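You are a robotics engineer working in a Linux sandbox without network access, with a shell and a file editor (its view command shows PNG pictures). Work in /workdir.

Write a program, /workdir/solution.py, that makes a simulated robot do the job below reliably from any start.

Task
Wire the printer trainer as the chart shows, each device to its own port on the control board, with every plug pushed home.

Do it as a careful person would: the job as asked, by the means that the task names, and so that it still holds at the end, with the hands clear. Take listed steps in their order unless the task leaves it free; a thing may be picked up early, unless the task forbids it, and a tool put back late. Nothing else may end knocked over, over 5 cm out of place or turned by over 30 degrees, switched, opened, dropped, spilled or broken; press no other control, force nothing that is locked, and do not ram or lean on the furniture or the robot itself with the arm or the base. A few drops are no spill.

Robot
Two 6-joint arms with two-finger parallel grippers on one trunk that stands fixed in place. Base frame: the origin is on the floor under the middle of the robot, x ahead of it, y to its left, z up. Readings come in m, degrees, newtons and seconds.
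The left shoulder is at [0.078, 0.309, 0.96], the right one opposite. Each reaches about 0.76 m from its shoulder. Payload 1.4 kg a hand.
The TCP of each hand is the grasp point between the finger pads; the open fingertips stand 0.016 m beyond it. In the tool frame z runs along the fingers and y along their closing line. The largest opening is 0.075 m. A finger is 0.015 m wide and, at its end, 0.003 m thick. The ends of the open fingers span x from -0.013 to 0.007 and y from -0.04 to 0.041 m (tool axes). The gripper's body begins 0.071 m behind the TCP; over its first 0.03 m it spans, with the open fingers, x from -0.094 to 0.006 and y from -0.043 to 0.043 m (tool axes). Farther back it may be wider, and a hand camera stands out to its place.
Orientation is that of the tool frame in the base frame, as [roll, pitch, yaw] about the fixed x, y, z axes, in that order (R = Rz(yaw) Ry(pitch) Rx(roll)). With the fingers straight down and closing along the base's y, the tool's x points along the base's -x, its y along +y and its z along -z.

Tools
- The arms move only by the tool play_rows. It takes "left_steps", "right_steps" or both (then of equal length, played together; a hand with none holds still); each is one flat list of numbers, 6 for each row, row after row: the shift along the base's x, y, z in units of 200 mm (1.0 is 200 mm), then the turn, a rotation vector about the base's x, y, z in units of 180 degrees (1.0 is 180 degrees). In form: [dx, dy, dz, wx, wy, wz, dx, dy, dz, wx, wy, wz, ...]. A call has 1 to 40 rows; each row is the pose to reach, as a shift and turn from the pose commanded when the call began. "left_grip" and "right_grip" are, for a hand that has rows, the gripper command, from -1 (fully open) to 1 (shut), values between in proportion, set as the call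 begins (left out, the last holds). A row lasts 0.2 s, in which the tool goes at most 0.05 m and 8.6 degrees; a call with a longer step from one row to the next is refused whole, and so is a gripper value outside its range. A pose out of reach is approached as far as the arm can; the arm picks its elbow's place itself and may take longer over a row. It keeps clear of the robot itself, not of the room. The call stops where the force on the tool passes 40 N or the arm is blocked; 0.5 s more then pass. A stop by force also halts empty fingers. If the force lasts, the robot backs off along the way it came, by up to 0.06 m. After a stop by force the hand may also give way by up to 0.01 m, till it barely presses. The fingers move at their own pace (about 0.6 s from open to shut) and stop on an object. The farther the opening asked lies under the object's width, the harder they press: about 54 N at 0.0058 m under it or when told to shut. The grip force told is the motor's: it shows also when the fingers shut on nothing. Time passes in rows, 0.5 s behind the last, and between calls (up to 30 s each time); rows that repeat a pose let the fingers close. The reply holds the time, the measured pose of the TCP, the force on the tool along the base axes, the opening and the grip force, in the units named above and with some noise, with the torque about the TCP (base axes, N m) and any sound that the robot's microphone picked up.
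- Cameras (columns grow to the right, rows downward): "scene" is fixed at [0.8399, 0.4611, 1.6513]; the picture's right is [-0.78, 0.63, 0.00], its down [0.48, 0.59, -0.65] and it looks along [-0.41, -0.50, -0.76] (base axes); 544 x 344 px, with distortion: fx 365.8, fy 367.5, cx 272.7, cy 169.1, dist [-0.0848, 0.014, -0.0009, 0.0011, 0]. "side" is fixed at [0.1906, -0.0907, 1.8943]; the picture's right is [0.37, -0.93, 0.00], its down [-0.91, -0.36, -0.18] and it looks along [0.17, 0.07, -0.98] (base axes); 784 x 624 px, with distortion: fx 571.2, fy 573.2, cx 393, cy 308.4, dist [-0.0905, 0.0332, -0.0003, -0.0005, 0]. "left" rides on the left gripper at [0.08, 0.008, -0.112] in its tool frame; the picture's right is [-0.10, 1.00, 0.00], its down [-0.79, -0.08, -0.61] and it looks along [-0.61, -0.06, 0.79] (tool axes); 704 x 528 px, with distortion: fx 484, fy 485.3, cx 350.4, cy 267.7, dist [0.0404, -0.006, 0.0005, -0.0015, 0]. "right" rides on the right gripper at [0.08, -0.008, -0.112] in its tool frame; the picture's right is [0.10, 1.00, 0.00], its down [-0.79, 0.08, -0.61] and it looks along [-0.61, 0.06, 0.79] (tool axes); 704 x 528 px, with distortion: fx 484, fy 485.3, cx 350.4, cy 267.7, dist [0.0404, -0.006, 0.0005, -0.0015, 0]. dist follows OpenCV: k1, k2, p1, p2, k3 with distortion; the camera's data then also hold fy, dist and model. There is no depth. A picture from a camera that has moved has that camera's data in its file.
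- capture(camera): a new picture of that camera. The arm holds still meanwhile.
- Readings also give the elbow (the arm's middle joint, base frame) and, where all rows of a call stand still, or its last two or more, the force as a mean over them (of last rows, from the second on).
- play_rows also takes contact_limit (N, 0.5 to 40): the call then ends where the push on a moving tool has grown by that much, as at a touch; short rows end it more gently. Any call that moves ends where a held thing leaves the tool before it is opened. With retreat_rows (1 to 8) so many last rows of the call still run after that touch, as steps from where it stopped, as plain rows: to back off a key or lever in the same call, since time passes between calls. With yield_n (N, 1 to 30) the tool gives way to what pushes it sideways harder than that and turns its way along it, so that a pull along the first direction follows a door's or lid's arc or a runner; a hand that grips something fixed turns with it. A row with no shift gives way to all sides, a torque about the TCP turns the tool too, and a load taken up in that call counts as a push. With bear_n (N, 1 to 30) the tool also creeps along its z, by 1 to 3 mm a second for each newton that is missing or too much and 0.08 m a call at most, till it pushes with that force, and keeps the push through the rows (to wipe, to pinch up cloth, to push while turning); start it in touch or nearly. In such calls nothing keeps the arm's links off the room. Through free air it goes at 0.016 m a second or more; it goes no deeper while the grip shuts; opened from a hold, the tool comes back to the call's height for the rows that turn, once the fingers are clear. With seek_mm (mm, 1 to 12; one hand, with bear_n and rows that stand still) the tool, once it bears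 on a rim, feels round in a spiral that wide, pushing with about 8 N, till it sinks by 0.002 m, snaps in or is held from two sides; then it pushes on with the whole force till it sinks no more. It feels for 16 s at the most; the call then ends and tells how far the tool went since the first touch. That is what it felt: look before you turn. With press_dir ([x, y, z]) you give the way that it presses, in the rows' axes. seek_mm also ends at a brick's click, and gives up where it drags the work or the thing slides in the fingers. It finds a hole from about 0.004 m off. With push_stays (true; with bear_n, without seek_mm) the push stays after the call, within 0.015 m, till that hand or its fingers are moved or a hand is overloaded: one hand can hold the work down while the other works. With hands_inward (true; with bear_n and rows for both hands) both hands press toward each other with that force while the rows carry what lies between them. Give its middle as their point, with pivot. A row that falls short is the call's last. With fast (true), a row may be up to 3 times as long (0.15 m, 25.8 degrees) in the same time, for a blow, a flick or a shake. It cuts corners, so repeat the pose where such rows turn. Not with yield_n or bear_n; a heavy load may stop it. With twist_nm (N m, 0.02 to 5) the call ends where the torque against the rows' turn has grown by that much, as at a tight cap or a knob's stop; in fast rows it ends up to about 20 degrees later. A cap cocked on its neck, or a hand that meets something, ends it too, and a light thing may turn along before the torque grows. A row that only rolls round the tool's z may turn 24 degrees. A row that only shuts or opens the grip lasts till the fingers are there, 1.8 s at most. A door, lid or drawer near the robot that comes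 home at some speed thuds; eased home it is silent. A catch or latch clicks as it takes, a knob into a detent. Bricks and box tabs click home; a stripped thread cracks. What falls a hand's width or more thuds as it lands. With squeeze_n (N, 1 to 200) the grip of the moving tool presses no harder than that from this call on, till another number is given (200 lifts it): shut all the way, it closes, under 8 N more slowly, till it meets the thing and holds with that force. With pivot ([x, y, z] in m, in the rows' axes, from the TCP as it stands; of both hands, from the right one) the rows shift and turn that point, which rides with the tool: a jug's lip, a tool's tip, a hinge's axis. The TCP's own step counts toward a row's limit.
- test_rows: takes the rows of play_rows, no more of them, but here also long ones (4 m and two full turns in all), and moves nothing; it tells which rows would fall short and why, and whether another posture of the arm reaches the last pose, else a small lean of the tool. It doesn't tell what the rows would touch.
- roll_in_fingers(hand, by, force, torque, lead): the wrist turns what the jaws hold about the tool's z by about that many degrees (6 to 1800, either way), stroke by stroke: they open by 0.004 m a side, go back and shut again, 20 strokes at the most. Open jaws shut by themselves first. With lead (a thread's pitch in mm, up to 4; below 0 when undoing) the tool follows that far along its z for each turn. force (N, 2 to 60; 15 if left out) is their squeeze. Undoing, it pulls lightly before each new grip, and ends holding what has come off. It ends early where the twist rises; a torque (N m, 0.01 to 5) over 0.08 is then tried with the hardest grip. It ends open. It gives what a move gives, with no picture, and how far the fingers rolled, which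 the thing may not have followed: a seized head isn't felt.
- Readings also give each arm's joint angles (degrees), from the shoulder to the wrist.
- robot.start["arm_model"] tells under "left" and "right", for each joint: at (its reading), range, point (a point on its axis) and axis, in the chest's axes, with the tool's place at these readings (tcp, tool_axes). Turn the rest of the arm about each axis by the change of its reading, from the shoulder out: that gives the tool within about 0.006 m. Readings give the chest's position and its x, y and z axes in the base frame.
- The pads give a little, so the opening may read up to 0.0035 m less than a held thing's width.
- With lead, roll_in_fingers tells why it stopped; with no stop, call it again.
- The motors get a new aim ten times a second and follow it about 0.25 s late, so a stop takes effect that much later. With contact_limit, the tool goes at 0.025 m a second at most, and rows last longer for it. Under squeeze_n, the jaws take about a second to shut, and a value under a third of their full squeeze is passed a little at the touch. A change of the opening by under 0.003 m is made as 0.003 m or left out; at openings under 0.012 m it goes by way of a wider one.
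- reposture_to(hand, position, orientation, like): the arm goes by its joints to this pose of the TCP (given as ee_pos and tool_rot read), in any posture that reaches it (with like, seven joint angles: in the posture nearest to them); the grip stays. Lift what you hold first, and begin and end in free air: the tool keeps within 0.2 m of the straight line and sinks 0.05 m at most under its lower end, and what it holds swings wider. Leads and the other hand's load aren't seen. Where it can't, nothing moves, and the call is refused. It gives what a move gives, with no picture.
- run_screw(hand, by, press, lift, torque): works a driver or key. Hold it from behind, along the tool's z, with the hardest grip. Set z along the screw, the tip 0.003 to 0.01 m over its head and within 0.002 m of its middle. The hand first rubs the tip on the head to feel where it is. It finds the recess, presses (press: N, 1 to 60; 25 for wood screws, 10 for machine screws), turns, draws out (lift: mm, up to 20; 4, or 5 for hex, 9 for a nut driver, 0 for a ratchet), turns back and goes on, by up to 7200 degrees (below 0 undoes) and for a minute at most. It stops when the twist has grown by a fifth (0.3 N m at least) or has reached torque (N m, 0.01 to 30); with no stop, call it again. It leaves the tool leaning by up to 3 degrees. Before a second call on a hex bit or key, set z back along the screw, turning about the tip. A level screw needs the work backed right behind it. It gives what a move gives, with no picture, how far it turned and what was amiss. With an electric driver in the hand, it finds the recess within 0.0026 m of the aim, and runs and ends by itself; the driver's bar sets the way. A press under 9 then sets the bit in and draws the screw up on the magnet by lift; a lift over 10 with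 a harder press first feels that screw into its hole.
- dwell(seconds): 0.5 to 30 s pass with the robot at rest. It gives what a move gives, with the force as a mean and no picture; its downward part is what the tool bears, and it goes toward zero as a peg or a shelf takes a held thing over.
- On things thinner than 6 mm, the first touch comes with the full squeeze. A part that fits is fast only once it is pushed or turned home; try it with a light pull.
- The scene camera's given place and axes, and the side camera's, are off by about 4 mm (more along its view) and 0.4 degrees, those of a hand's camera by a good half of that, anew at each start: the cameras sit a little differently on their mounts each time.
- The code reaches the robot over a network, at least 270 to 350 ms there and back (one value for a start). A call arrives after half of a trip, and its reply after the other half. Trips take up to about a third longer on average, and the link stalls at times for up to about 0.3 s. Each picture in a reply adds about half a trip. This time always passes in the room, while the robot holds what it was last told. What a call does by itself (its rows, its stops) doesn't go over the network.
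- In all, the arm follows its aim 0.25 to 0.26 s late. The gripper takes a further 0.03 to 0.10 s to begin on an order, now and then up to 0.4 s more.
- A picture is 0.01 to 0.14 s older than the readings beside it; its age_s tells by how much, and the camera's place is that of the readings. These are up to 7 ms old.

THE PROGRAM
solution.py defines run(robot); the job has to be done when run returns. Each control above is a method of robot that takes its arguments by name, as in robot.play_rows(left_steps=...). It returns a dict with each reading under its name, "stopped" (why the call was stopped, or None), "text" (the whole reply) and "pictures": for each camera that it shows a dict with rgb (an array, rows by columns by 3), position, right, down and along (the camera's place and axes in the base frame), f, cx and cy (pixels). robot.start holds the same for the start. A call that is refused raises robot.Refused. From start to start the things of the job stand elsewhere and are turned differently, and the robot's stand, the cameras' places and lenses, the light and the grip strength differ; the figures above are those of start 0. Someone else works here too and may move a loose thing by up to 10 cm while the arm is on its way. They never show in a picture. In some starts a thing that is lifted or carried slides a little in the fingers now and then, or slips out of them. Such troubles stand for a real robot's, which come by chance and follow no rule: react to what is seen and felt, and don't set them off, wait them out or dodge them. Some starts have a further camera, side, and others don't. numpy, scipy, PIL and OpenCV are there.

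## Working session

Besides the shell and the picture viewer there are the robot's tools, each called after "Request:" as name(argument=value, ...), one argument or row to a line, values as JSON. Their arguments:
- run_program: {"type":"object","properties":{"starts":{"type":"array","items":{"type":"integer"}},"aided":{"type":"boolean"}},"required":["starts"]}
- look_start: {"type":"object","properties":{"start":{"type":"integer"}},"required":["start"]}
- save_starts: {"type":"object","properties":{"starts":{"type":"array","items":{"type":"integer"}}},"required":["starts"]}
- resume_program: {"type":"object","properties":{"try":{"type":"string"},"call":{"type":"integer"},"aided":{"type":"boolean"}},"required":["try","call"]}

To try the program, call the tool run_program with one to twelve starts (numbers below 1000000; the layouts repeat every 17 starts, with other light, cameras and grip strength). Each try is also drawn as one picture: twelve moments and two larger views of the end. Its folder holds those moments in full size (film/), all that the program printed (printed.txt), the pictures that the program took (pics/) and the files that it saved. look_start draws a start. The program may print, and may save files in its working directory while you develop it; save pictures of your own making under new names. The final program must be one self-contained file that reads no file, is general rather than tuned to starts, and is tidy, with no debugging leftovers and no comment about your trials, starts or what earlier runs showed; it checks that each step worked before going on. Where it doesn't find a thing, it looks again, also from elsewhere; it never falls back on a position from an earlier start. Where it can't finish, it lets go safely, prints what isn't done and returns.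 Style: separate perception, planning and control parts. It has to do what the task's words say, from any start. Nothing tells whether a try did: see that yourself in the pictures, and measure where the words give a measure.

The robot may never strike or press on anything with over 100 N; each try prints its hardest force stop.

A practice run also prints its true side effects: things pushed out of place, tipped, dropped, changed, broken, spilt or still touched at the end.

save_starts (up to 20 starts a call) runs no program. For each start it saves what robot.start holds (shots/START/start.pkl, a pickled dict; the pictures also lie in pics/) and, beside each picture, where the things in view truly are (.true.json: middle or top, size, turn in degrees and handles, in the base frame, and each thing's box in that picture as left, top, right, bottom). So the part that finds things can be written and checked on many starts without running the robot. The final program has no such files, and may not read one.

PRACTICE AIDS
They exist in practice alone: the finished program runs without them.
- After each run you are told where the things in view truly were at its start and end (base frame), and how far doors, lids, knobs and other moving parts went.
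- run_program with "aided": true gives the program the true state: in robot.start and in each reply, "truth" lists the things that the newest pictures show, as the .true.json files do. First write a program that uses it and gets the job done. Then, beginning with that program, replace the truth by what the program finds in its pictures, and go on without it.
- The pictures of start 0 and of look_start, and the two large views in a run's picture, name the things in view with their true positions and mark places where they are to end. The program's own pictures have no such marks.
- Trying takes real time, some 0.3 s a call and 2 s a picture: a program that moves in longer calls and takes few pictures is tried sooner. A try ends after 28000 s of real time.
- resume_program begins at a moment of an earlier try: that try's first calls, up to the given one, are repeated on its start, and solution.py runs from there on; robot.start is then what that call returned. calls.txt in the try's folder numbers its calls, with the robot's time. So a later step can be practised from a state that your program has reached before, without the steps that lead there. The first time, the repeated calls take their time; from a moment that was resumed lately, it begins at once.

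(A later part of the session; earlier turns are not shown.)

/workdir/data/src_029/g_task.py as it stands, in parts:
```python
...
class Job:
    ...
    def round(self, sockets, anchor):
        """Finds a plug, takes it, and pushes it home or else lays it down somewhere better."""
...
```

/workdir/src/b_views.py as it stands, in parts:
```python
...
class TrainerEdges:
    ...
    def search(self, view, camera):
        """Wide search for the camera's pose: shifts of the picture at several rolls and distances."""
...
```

View /workdir/pics/m1.png

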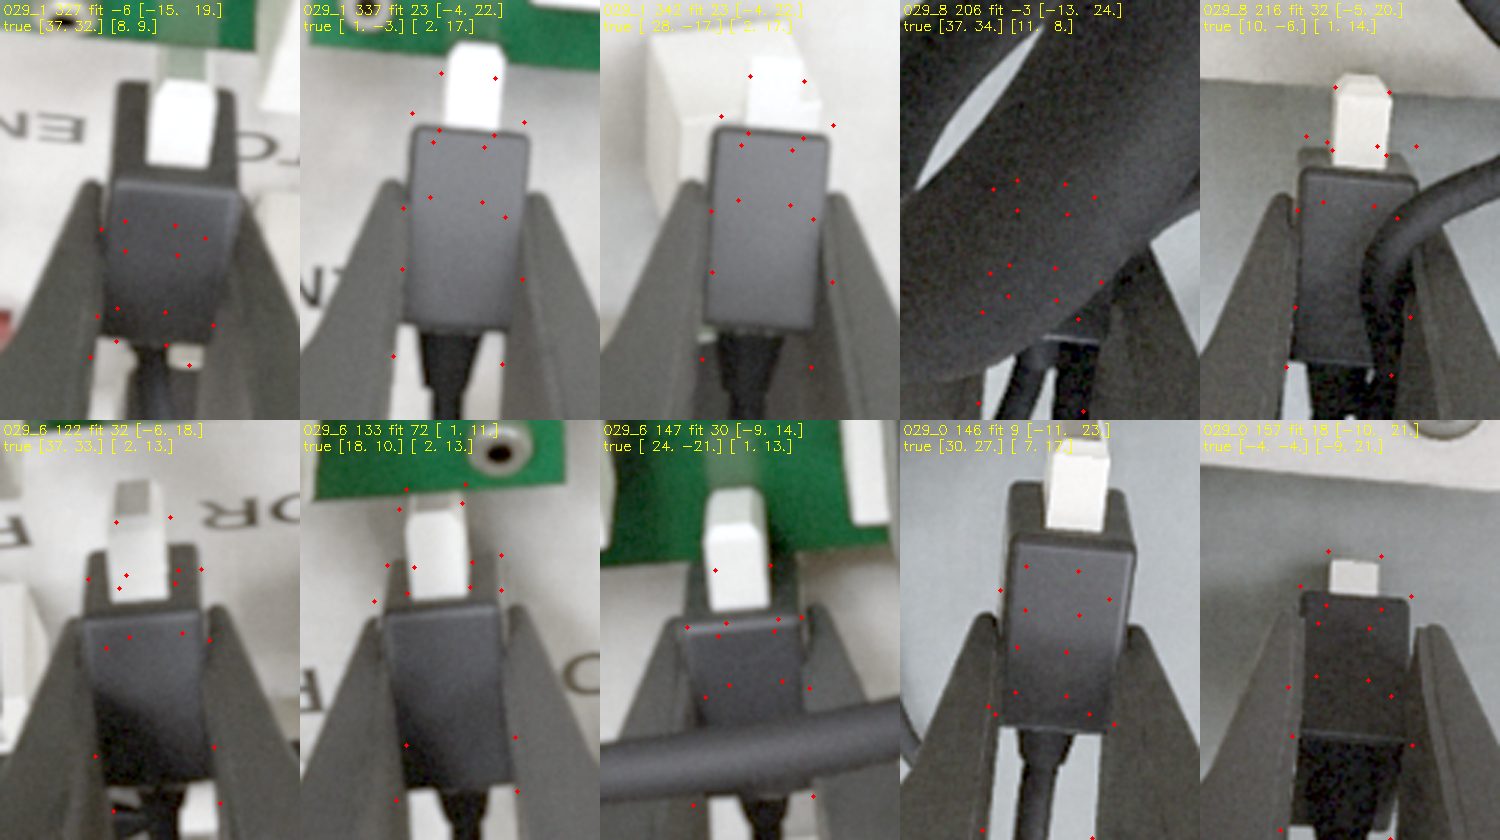

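```bash
cd /workdir; cat > dev/piv.py <<'E'
import sys,re,glob,numpy as np
V=lambda s:np.array([float(x) for x in s.split()])
for f in sorted(glob.glob('/workdir/runs/%s_start*/out.txt'%sys.argv[1])):
    last=None; cur=None
    for l in open(f):
        m=re.search(r'inspect -> hold \[(.*?)\] (-?[\d.]+)( side)?.* q([\d.]+) .*?(\[err \[(.*?)\] yaw (\S+) tilt (\d+)|$)',l)
        if m:
            last=m
            if cur: print(cur,'=> %s %s q%s err %s'%(m[2],V(m[1])[::2].round(),m[4],m[6] and V(m[6]).round())); cur=None
        m=re.search(r'^ *(\d+).*feel_corner -> \[(.*?)\] wall \[(.*?)\]',l)
        if m:
            o,w=V(m[2]),V(m[3]); n=np.array([1,0,0]) if abs(o[0])>0 else np.array([0,np.sign(w[1]),0]); e=V(last[6]) if last[6] else np.full(3,np.nan)
            cur='%s:%s %s%s %s wall %s felt %.1f %.1f unexpl %.1f %.1f'%(re.search(r'start(\d+)',f)[1],m[1],last[2],'s'*bool(last[3]),V(last[1])[::2].round(),w[:2],o@n,o[2],(o-e)@n,(o-e)[2])
        m=re.search(r'swivel -> goal (\d+) hold \[.*?\] (\S+)',l)
        if m and cur: cur+=' goal %s est %s'%(m[1],m[2])
E
python3 dev/piv.py 029 | sed -E 's/\.([] ])/\1/g; s/\[ +/[/g; s/ +/ /g'
```

```text
0:62 95.8 [2 15] wall [-90 200] felt 1.9 0.7 unexpl 0.2 -0.3 => 72.3 [2 13] q0.72 err [-0 1 1]
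0:92 76.3 [2 14] wall [-120 200] felt 1.4 -0.9 unexpl -1.2 -1.4 goal 24 est 24.3 => 22.8 [-6 18] q0.75 err [-0 2 1]
0:147 68.9s [4 17] wall [-120 200] felt 1.8 -2.5 unexpl -1.0 -3.7 goal 24 est 8.9 => 18.2 [-10 21] q0.55 err [-1 1 -0]
0:196 95.3 [2 10] wall [-120 200] felt 3.8 0.3 unexpl 3.2 -1.5 goal 24 est 13.3 => 30.4 [-9 15] q0.73 err [-1 2 -0]
0:303 49.1 [15 4] wall [-35 -30] felt -0.7 -1.1 unexpl -0.6 -3.3 goal 24 est 9.1 => 40.7 [10 9] q0.77 err [0 -0 1]
0:317 40.7 [10 9] wall [-35 -75] felt -4.4 0.2 unexpl -4.7 -1.3 goal 24 est 17.7 => 33.2 [3 12] q0.94 err [1 1 0]
1:60 72.7 [2 14] wall [30 200] felt -1.2 -2.0 unexpl -1.5 -2.7 goal 24 est 22.7 => 28.0 [-8 17] q0.67 err [-0 2 0]
1:110 47.1 [-0 15] wall [-15 200] felt 1.5 -4.6 unexpl -1.0 -3.6 goal 24 est 22.1 => 36.5 [-5 16] q0.72 err [0 2 -0]
1:125 36.1 [-5 16] wall [-60 200] felt -1.8 -1.6 unexpl -3.1 -1.5 goal 24 est 21.1 => 21.5 [-7 14] q0.75 err [-0 1 1]
1:174 71.1 [3 13] wall [-120 200] felt -1.4 -1.3 unexpl -2.0 -2.1 goal 24 est 5.1 => 16.7 [-9 16] q0.67 err [-0 1 0]
1:256 66.4 [0 11] wall [-35 -105] felt 0.6 -0.8 unexpl 0.3 -1.2 goal 24 est 23.4 => 46.3 [-3 10] q0.43 err [-0 0 2]
1:272 45.7 [-3 10] wall [-35 -105] felt -5.8 -1.1 unexpl -5.5 -3.3 goal 24 est 51.7 => 59.7 [-4 11] q0.46 err [0 -0 1]
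1:291 59.7 [-4 11] wall [-35 -75] felt 0.6 -0.1 unexpl 0.4 -0.7 goal 24 est 22.7 => 96.1 [5 12] q0.58 err [1 3 -2]
1:328 95.3s [5 12] wall [-35 -135] felt 9.2 -1.8 unexpl 5.8 -0.9 goal 24 est -5.7 => 22.7 [-4 22] q0.45 err [5 1 -5]
1:376 46.9s [-1 19] wall [-35 -75] felt 1.3 -4.0 unexpl -0.9 -2.4 goal 24 est 24.9 => 44.8 [-10 12] q0.36 err [2 0 4]
10:88 68.2 [1 12] wall [-105 200] felt 5.8 -1.6 unexpl 4.5 -2.6 goal 24 est -5.8 => 62.1 [1 10] q0.56 err [1 -0 1]
10:127 61.7 [0 10] wall [-60 200] felt 1.4 -1.5 unexpl -0.4 -1.8 goal 24 est 26.7 => 87.5 [-2 8] q0.61 err [1 1 4]
10:165 88.0 [-2 9] wall [-110 150] felt 5.1 0.5 unexpl 5.4 -0.3 goal 24 est 21.0 => 31.2 [-5 4] q0.35 err [-0 1 8]
10:207 67.5 [1 11] wall [-35 135] felt -0.3 -1.4 unexpl -0.1 -2.7 goal 24 est 26.5 => 46.9 [-3 14] q0.61 err [0 -0 1]
10:221 46.9 [-3 14] wall [-35 90] felt -5.5 -0.5 unexpl -4.6 -1.7 goal 24 est 15.9 => 33.0 [-13 12] q0.67 err [1 0 0]
10:274 43.5 [-1 14] wall [-45 200] felt 0.2 -2.4 unexpl -1.5 -1.2 goal 24 est 22.5 => 24.8 [-4 14] q0.77 err [-6 -4 -8]
10:326 93.4s [4 14] wall [-110 150] felt 6.3 -1.0 unexpl 4.5 -0.8 goal 24 est -5.6 => -4.0 [-22 20] q0.44 err [0 22 -3]
11:61 78.3 [3 10] wall [-110 150] felt 2.3 2.6 unexpl -2.0 -2.2 goal 24 est 23.3 => 47.6 [-6 22] q0.62 err [-2 5 0]
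11:77 46.0 [-6 21] wall [-80 150] felt 0.2 -0.9 unexpl -5.3 -1.4 goal 24 est 23.0 => 25.1 [-14 21] q0.71 err [-1 5 0]
11:314 77.5 [6 17] wall [-95 150] felt 2.9 -4.4 unexpl -3.0 -1.2 goal 24 est 23.5 => 34.0 [-6 20] q0.69 err [0 2 0]
12:60 68.7 [3 13] wall [-75 200] felt 2.6 -0.8 unexpl 2.0 -1.9 goal 24 est 5.7 => 44.3 [-3 14] q0.67 err [0 1 1]
12:76 45.0 [-3 14] wall [-45 200] felt -0.3 -0.5 unexpl -0.7 -1.2 goal 24 est 20.0 => 25.0 [-8 14] q0.76 err [0 1 0]
12:155 66.1s [3 13] wall [-120 200] felt 3.1 -2.1 unexpl 0.3 -2.4 goal 24 est 26.1 => 45.1 [-0 11] q0.41 err [-0 2 3]
12:169 45.2s [-0 11] wall [-75 200] felt 0.3 -0.2 unexpl -0.7 -2.5 goal 24 est -5.8 => 30.2 [-8 16] q0.36 err [-0 7 -6]
12:206 46.0s [-6 16] wall [-35 90] felt 3.8 -3.5 unexpl -1.8 1.1 goal 24 est 19.0 => 68.2 [-4 8] q0.36 err [2 0 1]
12:219 68.3s [-4 8] wall [-35 135] felt 3.5 0.3 unexpl 1.6 -1.3 goal 18 est -11.7 => 47.4 [-6 6] q0.37 err [2 1 3]
12:261 91.2s [3 14] wall [-15 200] felt 2.0 -1.9 unexpl -1.5 0.0 goal 24 est -5.8 => 33.0 [-4 13] q0.44 err [-1 0 1]
2:59 71.8 [6 14] wall [-90 200] felt 5.8 1.9 unexpl nan nan goal 24 est 15.8 => 26.5 [-7 22] q0.78 err None
2:217 50.1 [6 19] wall [-105 200] felt 3.5 -1.5 unexpl nan nan goal 24 est 23.1 => 24.0 [-1 21] q0.83 err None
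2:364 81.0 [4 12] wall [-105 200] felt 3.9 -1.8 unexpl nan nan goal 24 est 21.0 => 28.7 [-8 19] q0.80 err None
3:61 79.0 [2 14] wall [-120 200] felt 6.6 1.7 unexpl 5.9 0.0 goal 24 est 19.0 => 46.7 [-2 13] q0.69 err [-5 1 2]
3:77 46.8 [-2 13] wall [-90 200] felt 2.2 -1.1 unexpl 1.7 -2.8 goal 24 est 21.8 => 29.7 [-7 16] q0.75 err [-4 1 0]
3:241 83.8 [2 13] wall [-35 30] felt 4.8 -0.7 unexpl 9.0 0.3 goal 24 est 23.8 => 48.8 [-4 15] q0.68 err [-1 0 1]
3:254 47.6 [-4 15] wall [-35 75] felt -1.6 -0.7 unexpl -1.7 -2.6 goal 24 est 25.6 => 41.7 [-7 16] q0.73 err [0 -0 1]
3:267 42.3 [-7 17] wall [-50 150] felt 3.3 -0.5 unexpl 2.8 -1.4 goal 24 est 24.3 => 36.4 [-6 16] q0.53 err [0 -0 1]
3:279 39.7 [-7 16] wall [-60 200] felt -0.2 -1.3 unexpl 0.0 -2.9 goal 24 est 26.7 => 27.4 [-11 13] q0.69 err [-1 2 0]
4:63 73.4 [4 15] wall [-90 200] felt 3.2 -4.3 unexpl -1.4 -2.8 goal 24 est 25.4 => 27.3 [-5 16] q0.71 err [-1 4 0]
4:155 58.0 [2 10] wall [-120 200] felt 0.9 -0.6 unexpl 0.4 -1.7 goal 24 est 20.0 => 35.5 [-5 12] q0.63 err [-0 1 1]
4:229 82.8 [2 11] wall [-105 200] felt 2.0 -1.2 unexpl -1.0 -1.7 goal 24 est 22.8 => 34.9 [-7 13] q0.66 err [-0 1 0]
4:302 69.5s [8 14] wall [-75 200] felt 5.1 -4.1 unexpl -0.1 -2.4 goal 24 est 23.5 => 34.7 [1 17] q0.64 err [0 1 0]
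4:353 78.0 [2 14] wall [-105 -200] felt 2.0 -2.0 unexpl 1.6 -1.3 goal 24 est -6.0 => 51.0 [-6 8] q0.39 err [-2 0 3]
4:391 68.3 [4 13] wall [-45 -200] felt -0.6 -3.3 unexpl -2.4 -3.7 goal 24 est 19.3 => 24.8 [-5 16] q0.81 err [-1 -0 0]
5:59 61.7 [-1 12] wall [-45 200] felt -0.9 -0.4 unexpl -0.7 -2.4 goal 24 est 37.7 => 43.1 [-6 14] q0.73 err [-1 2 1]
5:81 43.1 [-6 14] wall [-30 200] felt -0.8 -1.3 unexpl -1.8 -1.3 goal 24 est 44.1 => 43.7 [-6 14] q0.72 err [-0 2 0]
5:99 43.3 [-6 14] wall [-50 150] felt -3.9 -0.3 unexpl -4.7 -0.6 goal 24 est -5.7 => -2.6 [-19 13] q0.57 err [0 1 0]
5:139 97.6 [3 11] wall [-30 200] felt -1.1 0.0 unexpl -0.8 -1.8 goal 24 est 24.6 => 34.5 [-12 18] q0.74 err [0 2 -0]
5:387 67.3 [3 13] wall [-80 150] felt -0.6 -3.7 unexpl -1.7 -4.3 goal 24 est 27.3 => 35.0 [-5 4] q0.45 err [-1 1 6]
6:68 75.2 [1 14] wall [-15 200] felt -3.8 0.2 unexpl -5.0 -0.7 goal 24 est 26.2 => 22.7 [-8 14] q0.75 err [0 0 -0]
6:123 79.3s [2 13] wall [-35 135] felt 3.8 -1.6 unexpl 3.5 -1.7 goal 30 est 32.3 => 72.1 [1 11] q0.42 err [-0 1 2]
6:139 74.0s [1 12] wall [-35 90] felt 4.0 -0.8 unexpl 4.6 -2.3 goal 30 est 1.0 => 30.3 [-9 14] q0.45 err [10 0 -0]
6:198 70.9 [4 14] wall [-15 200] felt -2.3 -1.9 unexpl -3.3 -2.8 goal 24 est 23.9 => 26.3 [-5 19] q0.76 err [0 1 0]
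6:298 65.4 [2 15] wall [-35 135] felt 4.9 -0.1 unexpl 4.9 -0.2 goal 24 est 19.4 => 44.2 [-2 16] q0.46 err [0 -0 1]
6:311 45.2 [-2 16] wall [-35 90] felt -2.5 -0.4 unexpl -2.1 -1.4 goal 24 est 23.2 => 36.0 [-4 16] q0.49 err [0 0 1]
8:60 73.4 [6 11] wall [-0 200] felt 2.9 -1.8 unexpl 2.7 -3.0 goal 24 est 15.4 => 22.2 [-4 14] q0.68 err [-2 0 1]
8:207 83.7s [9 13] wall [-60 200] felt 4.4 -4.3 unexpl 0.0 -1.3 goal 24 est -3.3 => 32.1 [-5 20] q0.37 err [-1 6 -5]
9:58 72.2 [4 14] wall [-105 200] felt 2.1 -3.9 unexpl -1.0 -2.8 goal 24 est 21.2 => 24.1 [-4 15] q0.79 err [-1 4 1]
9:223 94.6 [2 14] wall [-110 150] felt 1.2 -1.4 unexpl -1.0 -2.4 goal 24 est 23.6 => 27.4 [-8 17] q0.75 err [0 1 0]
9:276 93.1 [5 13] wall [-15 200] felt 6.0 0.2 unexpl -2.3 -1.8 goal 24 est 25.1 => 26.9 [-1 18] q0.80 err [-1 1 0]
```

```bash
cd /workdir; wc -l src/*.py dev/*.py | tail -60; cat src/a_models.py
```

```text
    24 dev/dbg.py
    13 dev/e1.py
    26 dev/e10.py
    84 dev/e11.py
    20 dev/e12.py
    95 dev/e13.py
    15 dev/e2.py
    14 dev/e3.py
    19 dev/e4.py
    22 dev/e5.py
    24 dev/e6.py
    16 dev/e7.py
    18 dev/e8.py
    31 dev/e9.py
     8 dev/ed.py
    14 dev/hc.py
    93 dev/hook.py
    35 dev/kin.py
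    45 dev/load.py
    10 dev/mont.py
    15 dev/piv.py
   101 dev/rig.py
    29 dev/rl.py
    29 dev/sum.py
    18 dev/t1.py
    10 dev/t10.py
    11 dev/t11.py
    11 dev/t12.py
     7 dev/t13.py
    14 dev/t14.py
    26 dev/t15.py
    11 dev/t16.py
    16 dev/t17.py
    16 dev/t18.py
    26 dev/t19.py
    14 dev/t2.py
    23 dev/t20.py
    20 dev/t21.py
    17 dev/t22.py
    10 dev/t23.py
     8 dev/t24.py
     8 dev/t25.py
    23 dev/t26.py
    16 dev/t3.py
    20 dev/t4.py
    13 dev/t5.py
    24 dev/t6.py
    24 dev/t7.py
    24 dev/t8.py
    10 dev/t9.py
    17 dev/t_body.py
     9 dev/t_body2.py
    10 dev/t_reg.py
    70 dev/track.py
    22 dev/util.py
    23 dev/x1.py
    30 dev/x2.py
    15 dev/x_body.py
    27 dev/x_common.py
  3924 total
"""Wires the printer trainer: every lead joins a device to its own port, as the chart shows.

Each plug is picked up as it lies, tipped in the fingers against an edge of the trainer until it
points along them, and pushed into its socket until it snaps.

Parts: models, perception, planning, control, task.  Lengths are in m, angles in rad.  Unless said
otherwise, poses are in the trainer's frame: origin on the table under the middle of its plate, x away
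from the robot, y to the left, z up.
"""
import copy
import itertools
from contextlib import suppress
from dataclasses import dataclass, replace

import cv2
import numpy as np
from numpy.linalg import inv, norm
from scipy.spatial.distance import cdist
from scipy.spatial.transform import Rotation

MM, DEG = 1e-3, np.pi / 180
UP = np.array([0.0, 0.0, 1.0])


class Setback(Exception):
    """A step did not come off as planned."""


# ======================================================================================== MODELS
# ---------------------------------------------------------------------------------------- geometry

def rotation(vector):
    """Rotation matrices of rotation vectors (..., 3)."""
    vector = np.asarray(vector, float)
    return Rotation.from_rotvec(vector.reshape(-1, 3)).as_matrix().reshape(vector.shape + (3,))


def about(axis, angle):
    """Rotation matrices about the axis 0, 1 or 2."""
    return rotation(np.asarray(angle, float)[..., None] * np.eye(3)[axis])


def pose(place=(0, 0, 0), turn=np.eye(3)):
    place, turn = np.asarray(place, float), np.asarray(turn, float)
    out = np.zeros(np.broadcast_shapes(place.shape[:-1], turn.shape[:-2]) + (4, 4))
    out[..., :3, :3], out[..., :3, 3], out[..., 3, 3] = turn, place, 1
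    return out


def carry(frame, points):
    """Points (n, 3) of the frames (..., 4, 4) in the outer frame: (..., n, 3)."""
    return np.asarray(points) @ np.swapaxes(frame[..., :3, :3], -1, -2) + frame[..., None, :3, 3]


def shifted(frame, by):
    return pose(frame[..., :3, 3] + by, frame[..., :3, :3])


def nudged(frame, step):
    """The frame shifted by step[:3] and turned about its own origin by step[3:]."""
    return pose(frame[..., :3, 3] + step[..., :3], rotation(step[..., 3:]) @ frame[..., :3, :3])


def offset(frame, start):
    """The step that nudges start to frame."""
    turn = frame[..., :3, :3] @ np.swapaxes(start[..., :3, :3], -1, -2)
    vector = Rotation.from_matrix(turn.reshape(-1, 3, 3)).as_rotvec().reshape(turn.shape[:-1])
    return np.concatenate([frame[..., :3, 3] - start[..., :3, 3], vector], -1)


def unit(vector):
    return vector / (norm(vector, axis=-1, keepdims=True) + 1e-12)


def squared_up(matrix):
    left, _, right = np.linalg.svd(matrix)
    return left @ right


def grid(*axes):
    """All combinations of the given values, one a row."""
    return np.stack(np.meshgrid(*axes, indexing='ij'), -1).reshape(-1, len(axes)).astype(float)


def corners(low, high):
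    return grid(*zip(low, high))


def within(points, box, margin=0.0):
    """Whether points are over a box, at least the margin from its sides."""
    return ((points[..., :2] > box[0, :2] + margin) & (points[..., :2] < box[1, :2] - margin)).all(-1)


def level(direction):
    """Level unit vectors toward these directions."""
    return np.stack([np.cos(direction), np.sin(direction), 0 * direction], -1)


def bearing(vector):
    return np.arctan2(vector[..., 1], vector[..., 0])


def ramp(value, zero, one):
    return np.clip((value - zero) / (one - zero), 0, 1)


# ---------------------------------------------------------------------------------------- trainer

TABLE_HEIGHT = 0.74
TABLE = np.array([[-220, -570, -30], [420, 570, 0]]) * MM
PLATE = np.array([[-135, -200, 0], [135, 200, 12]]) * MM
BOARD = np.array([[-125.1, -150, 12], [-35.05, 150, 22.1]]) * MM
PORTS = ['X', 'Y', 'Z', 'E', 'STOP', 'FAN', 'HEAT']
DEVICES = ['Z MOTOR', 'FAN', 'X MOTOR', 'EXTRUDER', 'HEATER', 'Y MOTOR', 'END STOP']
CHART = [('X', 'X MOTOR', 'black'), ('Y', 'Y MOTOR', 'black'), ('Z', 'Z MOTOR', 'black'),
         ('E', 'EXTRUDER', 'black'), ('STOP', 'END STOP', 'yellow'), ('FAN', 'FAN', 'blue'),
         ('HEAT', 'HEATER', 'red')]
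WIDER = {'black': 4.05 * MM, 'yellow': 0, 'blue': 0, 'red': 0}  # four pins against two


@dataclass(eq=False)
class Socket:
    name: str
    colour: str
    mouth: np.ndarray
    filled: bool = False

    def hole(self):
        return np.array([4.25 * MM + WIDER[self.colour] / 2, 3.15 * MM])

    def shell(self):
        return np.array([8.85 * MM + WIDER[self.colour] / 2, 8.1 * MM])


def make_connections():
    """The (port, device socket) pair of each line of the chart."""
    return [(Socket('port ' + port, colour, np.array([-56.1, 120 - 40 * PORTS.index(port), 34.75]) * MM),
             Socket(device, colour, np.array([22.95, 165 - 55 * DEVICES.index(device), 28.8]) * MM))
            for port, device, colour in CHART]


def fixtures(sockets):
    """The trainer's solid parts: (box, the colour of lead that it could be taken for)."""
    def part(near, far, y, half, top, colour=None):
        return np.array([[near, y - half, 12], [far, y + half, top]]) * MM, colour

    parts = [(PLATE, None), (BOARD, None)]
    for socket in sockets:
        (x, y, top), (long, short) = socket.mouth / MM, socket.shell() / MM
        parts.append(part(x - long, x + long, y, short, top))
        if socket.name.startswith('port'):
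            parts.append(part(-108, -92, y, 8, 31 if socket.colour == 'black' else 25, 'black'))
        elif socket.colour == 'black':
            parts += [part(60, 102.5, y, 21, 47, 'black'), part(75, 87, y, 6, 62)]
        else:
            parts += {'blue': [part(61, 102, y, 20, 23, 'black')], 'red': [part(61, 90, y, 15, 34, 'black')],
                      'yellow': [part(61, 86, y, 16, 14, 'red'), part(71, 83, y, 12, 26, 'black')]}[socket.colour]
    return parts


# ---------------------------------------------------------------------------------------- leads
# A plug's frame lies in the front face of its body: z along the nose, y along its width.

NOSE_LENGTH, BODY_LENGTH, BOOT_LENGTH, PLUG_THICKNESS = 8 * MM, 20 * MM, 7 * MM, 12 * MM
CABLE_LENGTH, CABLE_RADIUS = 0.33, 2 * MM
BOOT_BOX = np.array([[-3, -3, -27], [3, 3, -20]]) * MM
COLOURS = list(WIDER)


def plug_width(colour):
    return 13 * MM + WIDER[colour]


def body_box(colour):
    half = np.array([PLUG_THICKNESS, plug_width(colour)]) / 2
    return np.array([[*-half, -BODY_LENGTH], [*half, 0]])


def nose_box(colour):
    half = np.array([6 * MM, 8 * MM + WIDER[colour]]) / 2
    return np.array([[*-half, 0], [*half, NOSE_LENGTH]])


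def plug_turn(direction, dip=0.0, roll=0.0):
    """Axes of a plug whose nose points toward the direction, and down by the dip."""
    return about(2, direction) @ about(1, np.pi / 2 + np.asarray(dip)) @ about(2, np.pi + np.asarray(roll))


def plug_middle(frame):
    return frame[..., :3, 3] - frame[..., :3, 2] * BODY_LENGTH / 2


def plug_tail(frame):
    return frame[..., :3, 3] - frame[..., :3, 2] * (BODY_LENGTH + BOOT_LENGTH)


def seated(socket, heading=np.pi / 2):
    """Pose of a plug that is home; it fits at headings of plus and minus a right angle."""
    return pose(socket.mouth, hand_turn(heading, 0.0))


# ---------------------------------------------------------------------------------------- chart
# The chart is a tent card.  Its frame lies in the middle of its lower edge: y to the left, z up the face.

CHART_SIZE, CHART_SLOPE = np.array([420, 300]) * MM, 60 * DEG
CHART_BARS, CHART_BAR_ENDS = {'red': 30 * MM, 'blue': 63 * MM, 'yellow': 96 * MM}, np.array([-65, 117]) * MM
BEHIND_TRAINER = np.array([[170, -330, 0], [450, 300, 270]]) * MM  # kept out of until the chart is found


def chart_frame(place):
    """Frames for places (..., 3): x, y and yaw."""
    return pose(place * [1, 1, 0], about(2, place[..., 2]) @ about(1, np.pi / 2 - CHART_SLOPE))


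def chart_slices(frame, count=20):
    """Level slices through the tent, each given by its corners."""
    half, length = CHART_SIZE[0] / 2 + 8 * MM, CHART_SIZE[1]
    back = unit(frame[:3, 2] * [1, 1, 0]) * length * np.cos(CHART_SLOPE)
    steps = np.linspace(0, length, count + 1)
    faces = [carry(frame, grid([0], [-half, half], steps[i:i + 2])) for i in range(count)]
    return [np.r_[face, face + back] for face in faces]


# ---------------------------------------------------------------------------------------- scene

@dataclass(eq=False)
class Plug:
    """A loose plug as last seen."""
    colour: str
    frame: np.ndarray
    quality: float = 0.0

    def middle(self):
        return plug_middle(self.frame)

    def solid(self):
        return carry(self.frame, np.r_[corners(*body_box(self.colour)), corners(*nose_box(self.colour))])


@dataclass
class Hold:
    """A plug in the fingers: the middle of its body in the tool frame, and its angle from the fingers.

    The angle is positive with the nose toward the camera's side.
    """
    colour: str
    middle: np.ndarray
    angle: float
    sideways: bool = False  # held by its wide faces
    gauged: bool = False  # its distance from the camera is known well

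    def middles(self, steps):
        return SWIVEL + about(1, steps[..., 3]) @ (self.middle - SWIVEL) + steps[..., :3]

    def frame(self, steps=np.zeros(4)):
        """The plug's pose in the tool frame, after it has slid by steps[:3] and swivelled by steps[3]."""
        turn = about(1, self.angle + steps[..., 3]) @ about(2, self.sideways * np.pi / 2)
        return pose(self.middles(steps), turn) @ pose([0, 0, BODY_LENGTH / 2])

    def moved(self, step):
        return Hold(self.colour, self.middles(step), self.angle + step[3], self.sideways)

    def turned(self, angle):
        return self.moved(np.array([0, 0, 0, angle - self.angle]))

    def tip(self):
        return carry(self.frame(), [[0, 0, NOSE_LENGTH]])[0]

    def width(self):
        return PLUG_THICKNESS if self.sideways else plug_width(self.colour)


class Scene:
    """What is known of the table."""

    def __init__(self):
        self.connections = make_connections()
        self.sockets = [socket for pair in self.connections for socket in pair]
        self.chart = None
        self.loose = []

    def solids(self):
        """What stands on the trainer: (corners, the colour of lead that it could be taken for)."""
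        solids = [(corners(*box), colour) for box, colour in fixtures(self.sockets)]
        for socket in self.sockets:
            if socket.filled:
                solids += [(carry(seated(socket), corners(*body_box(socket.colour))), socket.colour),
                           (carry(seated(socket), corners(*BOOT_BOX)), 'black')]
        return solids

    def relief(self, plugs=()):
        chart = [corners(*BEHIND_TRAINER)] if self.chart is None else chart_slices(self.chart)
        return Relief([solid for solid, _ in self.solids()] + chart + [plug.solid() for plug in plugs])


class Relief:
    """Heights over the table, as a map."""
    STEP, LOW, SHAPE = 2 * MM, np.array([-0.5, -0.8]), (500, 800)

    def __init__(self, solids):
        self.map = np.zeros(self.SHAPE, np.float32)
        for solid in sorted(solids, key=lambda points: points[:, 2].max()):
            cells = np.round((solid[:, :2] - self.LOW) / self.STEP).astype(np.int32)
            cv2.fillConvexPoly(self.map, cv2.convexHull(np.ascontiguousarray(cells[:, ::-1])), float(solid[:, 2].max()))
        self.widened = {0: self.map}

    def clearance(self, points, margin=0):
        """How far points are above whatever lies within the margin around them."""
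        cells = round(margin / self.STEP)
        if cells not in self.widened:
            self.widened[cells] = cv2.dilate(self.map, cv2.getStructuringElement(cv2.MORPH_ELLIPSE, (2 * cells + 1,) * 2))
        index = np.clip((points[..., :2] - self.LOW) / self.STEP + 0.5, 0, np.array(self.SHAPE) - 1).astype(int)
        return points[..., 2] - self.widened[cells][index[..., 0], index[..., 1]]


# ---------------------------------------------------------------------------------------- robot

JOINTS = [0, 1, 3, 4, 5, 6]
FINGERS_DOWN = np.diag([-1.0, 1.0, -1.0])
# Sections of a finger: tool z, its thickness there, and the tool x of its sloping edge.
FINGER = np.array([[16, 3, -9], [0, 5.5, -22], [-14, 9, -35], [-48, 23, -70], [-71, 25, -94]]) * MM
FINGER_EDGE = 6 * MM
PAD_GIVE = 1.1 * MM  # of both pads together, at full squeeze
PINCH = np.array([-2, 0, 9]) * MM  # middle of the finger pads' ends
SWIVEL = np.array([-8, 0, 7]) * MM  # a lightly held plug turns about this point


def hand_turn(heading, lean, roll=0.0):
    """Tool axes with the camera looking toward the heading; a positive lean raises the camera's side."""
    return about(2, heading) @ about(0, roll) @ FINGERS_DOWN @ about(1, lean)


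def finger_sections(gap, side):
    """Corners (sections, 4, 3) of one finger in the tool frame."""
    return np.array([[[x, side * (gap / 2 + y), z] for x in (FINGER_EDGE, back) for y in (0, thick)]
                     for z, thick, back in FINGER])


class Kinematics:
    """Closed-form kinematics of one arm in the base frame, for arrays of postures (..., 6)."""

    def __init__(self, start, hand):
        model = start['arm_model'][hand]
        points, axes = np.array(model['point'])[JOINTS], np.array(model['axis'])[JOINTS]
        tool_axes = np.array(model['tool_axes'])
        across = unit(np.cross(points[3] - points[2], points[1] - points[2]))
        # The two arms count some joints the opposite way; postures here count alike for both.
        self.signs = np.sign((axes * [UP, across, across, across, np.cross(across, tool_axes[2]),
                                      tool_axes[2]]).sum(1))
        at = self.posture(model['at'])
        self.limits = np.sort([self.posture(ends) for ends in np.array(model['range']).T], 0)
        chest = pose(start['chest position'], squared_up(np.array(start['chest axes']).T))
        self.base = chest @ pose(points[0])
        wrist = points[4] + axes[4] * ((points[5] - points[4]) @ axes[4])
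        flat = (np.array([*points[1:4], wrist]) - points[0]) @ about(2, at[0])
        flat = flat[:, 0] + 1j * flat[:, 2]
        self.shoulder = flat[0]
        self.links = np.diff(flat) * np.exp(1j * np.cumsum(at[1:4]))
        self.tool = tool_axes @ (model['tcp'] - wrist)

    def posture(self, readings):
        middle = np.array([0, 0, 0, 0, np.pi / 2, 0])
        return middle + self.signs * (np.radians(readings)[JOINTS] - middle)

    def readings(self, q):
        middle = np.array([0, 0, 0, 0, np.pi / 2, 0])
        return np.insert(np.degrees(middle + self.signs * (q - middle)), 2, 0)

    def skeleton(self, q):
        """Shoulder, elbow, end of the forearm and wrist: (..., 4, 3)."""
        steps = self.links * np.exp(-1j * np.cumsum(q[..., 1:4], -1))
        flat = self.shoulder + np.concatenate([0 * steps[..., :1], np.cumsum(steps, -1)], -1)
        points = np.stack([flat.real * np.cos(q[..., :1]), flat.real * np.sin(q[..., :1]), flat.imag], -1)
        return points @ self.base[:3, :3].T + self.base[:3, 3]

    def forward(self, q):
        turn = (self.base[:3, :3] @ about(2, q[..., 0]) @ about(1, q[..., 1:4].sum(-1) - np.pi)
                @ about(0, np.pi / 2 - q[..., 4]) @ about(2, -q[..., 5]) @ FINGERS_DOWN)
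        return pose(self.skeleton(q)[..., 3, :] + turn @ self.tool, turn)

    def inverse(self, tool):
        """Postures for tool poses; NaN where the arm is too short.  Joint limits are not looked at."""
        tool = inv(self.base) @ tool
        wrist = tool[..., :3, 3] - tool[..., :3, :3] @ self.tool
        swing = np.arctan2(wrist[..., 1], wrist[..., 0])
        m = about(2, -swing) @ tool[..., :3, :3] @ FINGERS_DOWN
        pitch = np.pi + np.arctan2(m[..., 0, 2], m[..., 2, 2])
        span = (norm(wrist[..., :2], axis=-1) + 1j * wrist[..., 2] - self.shoulder
                - self.links[2] * np.exp(-1j * pitch))
        upper, fore = self.links[:2]
        cosine = (abs(span) ** 2 - abs(upper) ** 2 - abs(fore) ** 2) / (2 * abs(upper * fore))
        elbow = np.arccos(np.where(abs(cosine) < 1, cosine, np.nan)) + np.angle(fore / upper)
        shoulder = np.angle(upper + fore * np.exp(-1j * elbow)) - np.angle(span)
        return np.stack([swing, shoulder, elbow, pitch - shoulder - elbow,
                         np.pi / 2 + np.arcsin(np.clip(m[..., 1, 2], -1, 1)),
                         -np.arctan2(m[..., 1, 0], m[..., 1, 1])], -1)

    def jacobian(self, q, point=(0, 0, 0)):
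        """Motion (..., 6, joints) of a point of the tool frame."""
        frames = self.forward(q[..., None, :] + np.eye(7, 6, -1) * 1e-6) @ pose(point)
        return np.swapaxes(offset(frames[..., 1:, :, :], frames[..., :1, :, :]), -1, -2) / 1e-6

    def weight_torque(self, q):
        postures = q[..., None, :] + np.eye(7, 6, -1) * 1e-6
        heights = self.skeleton(postures)[..., 2]
        hand = (self.forward(postures) @ [-0.044, 0, -0.11, 1])[..., 2]
        energy = 9.81 * ((heights[..., 1:] + heights[..., :-1]) / 2 @ [1.47, 0.98, 0.47] + hand)
        return (energy[..., :1] - energy[..., 1:]) / 1e-6
```

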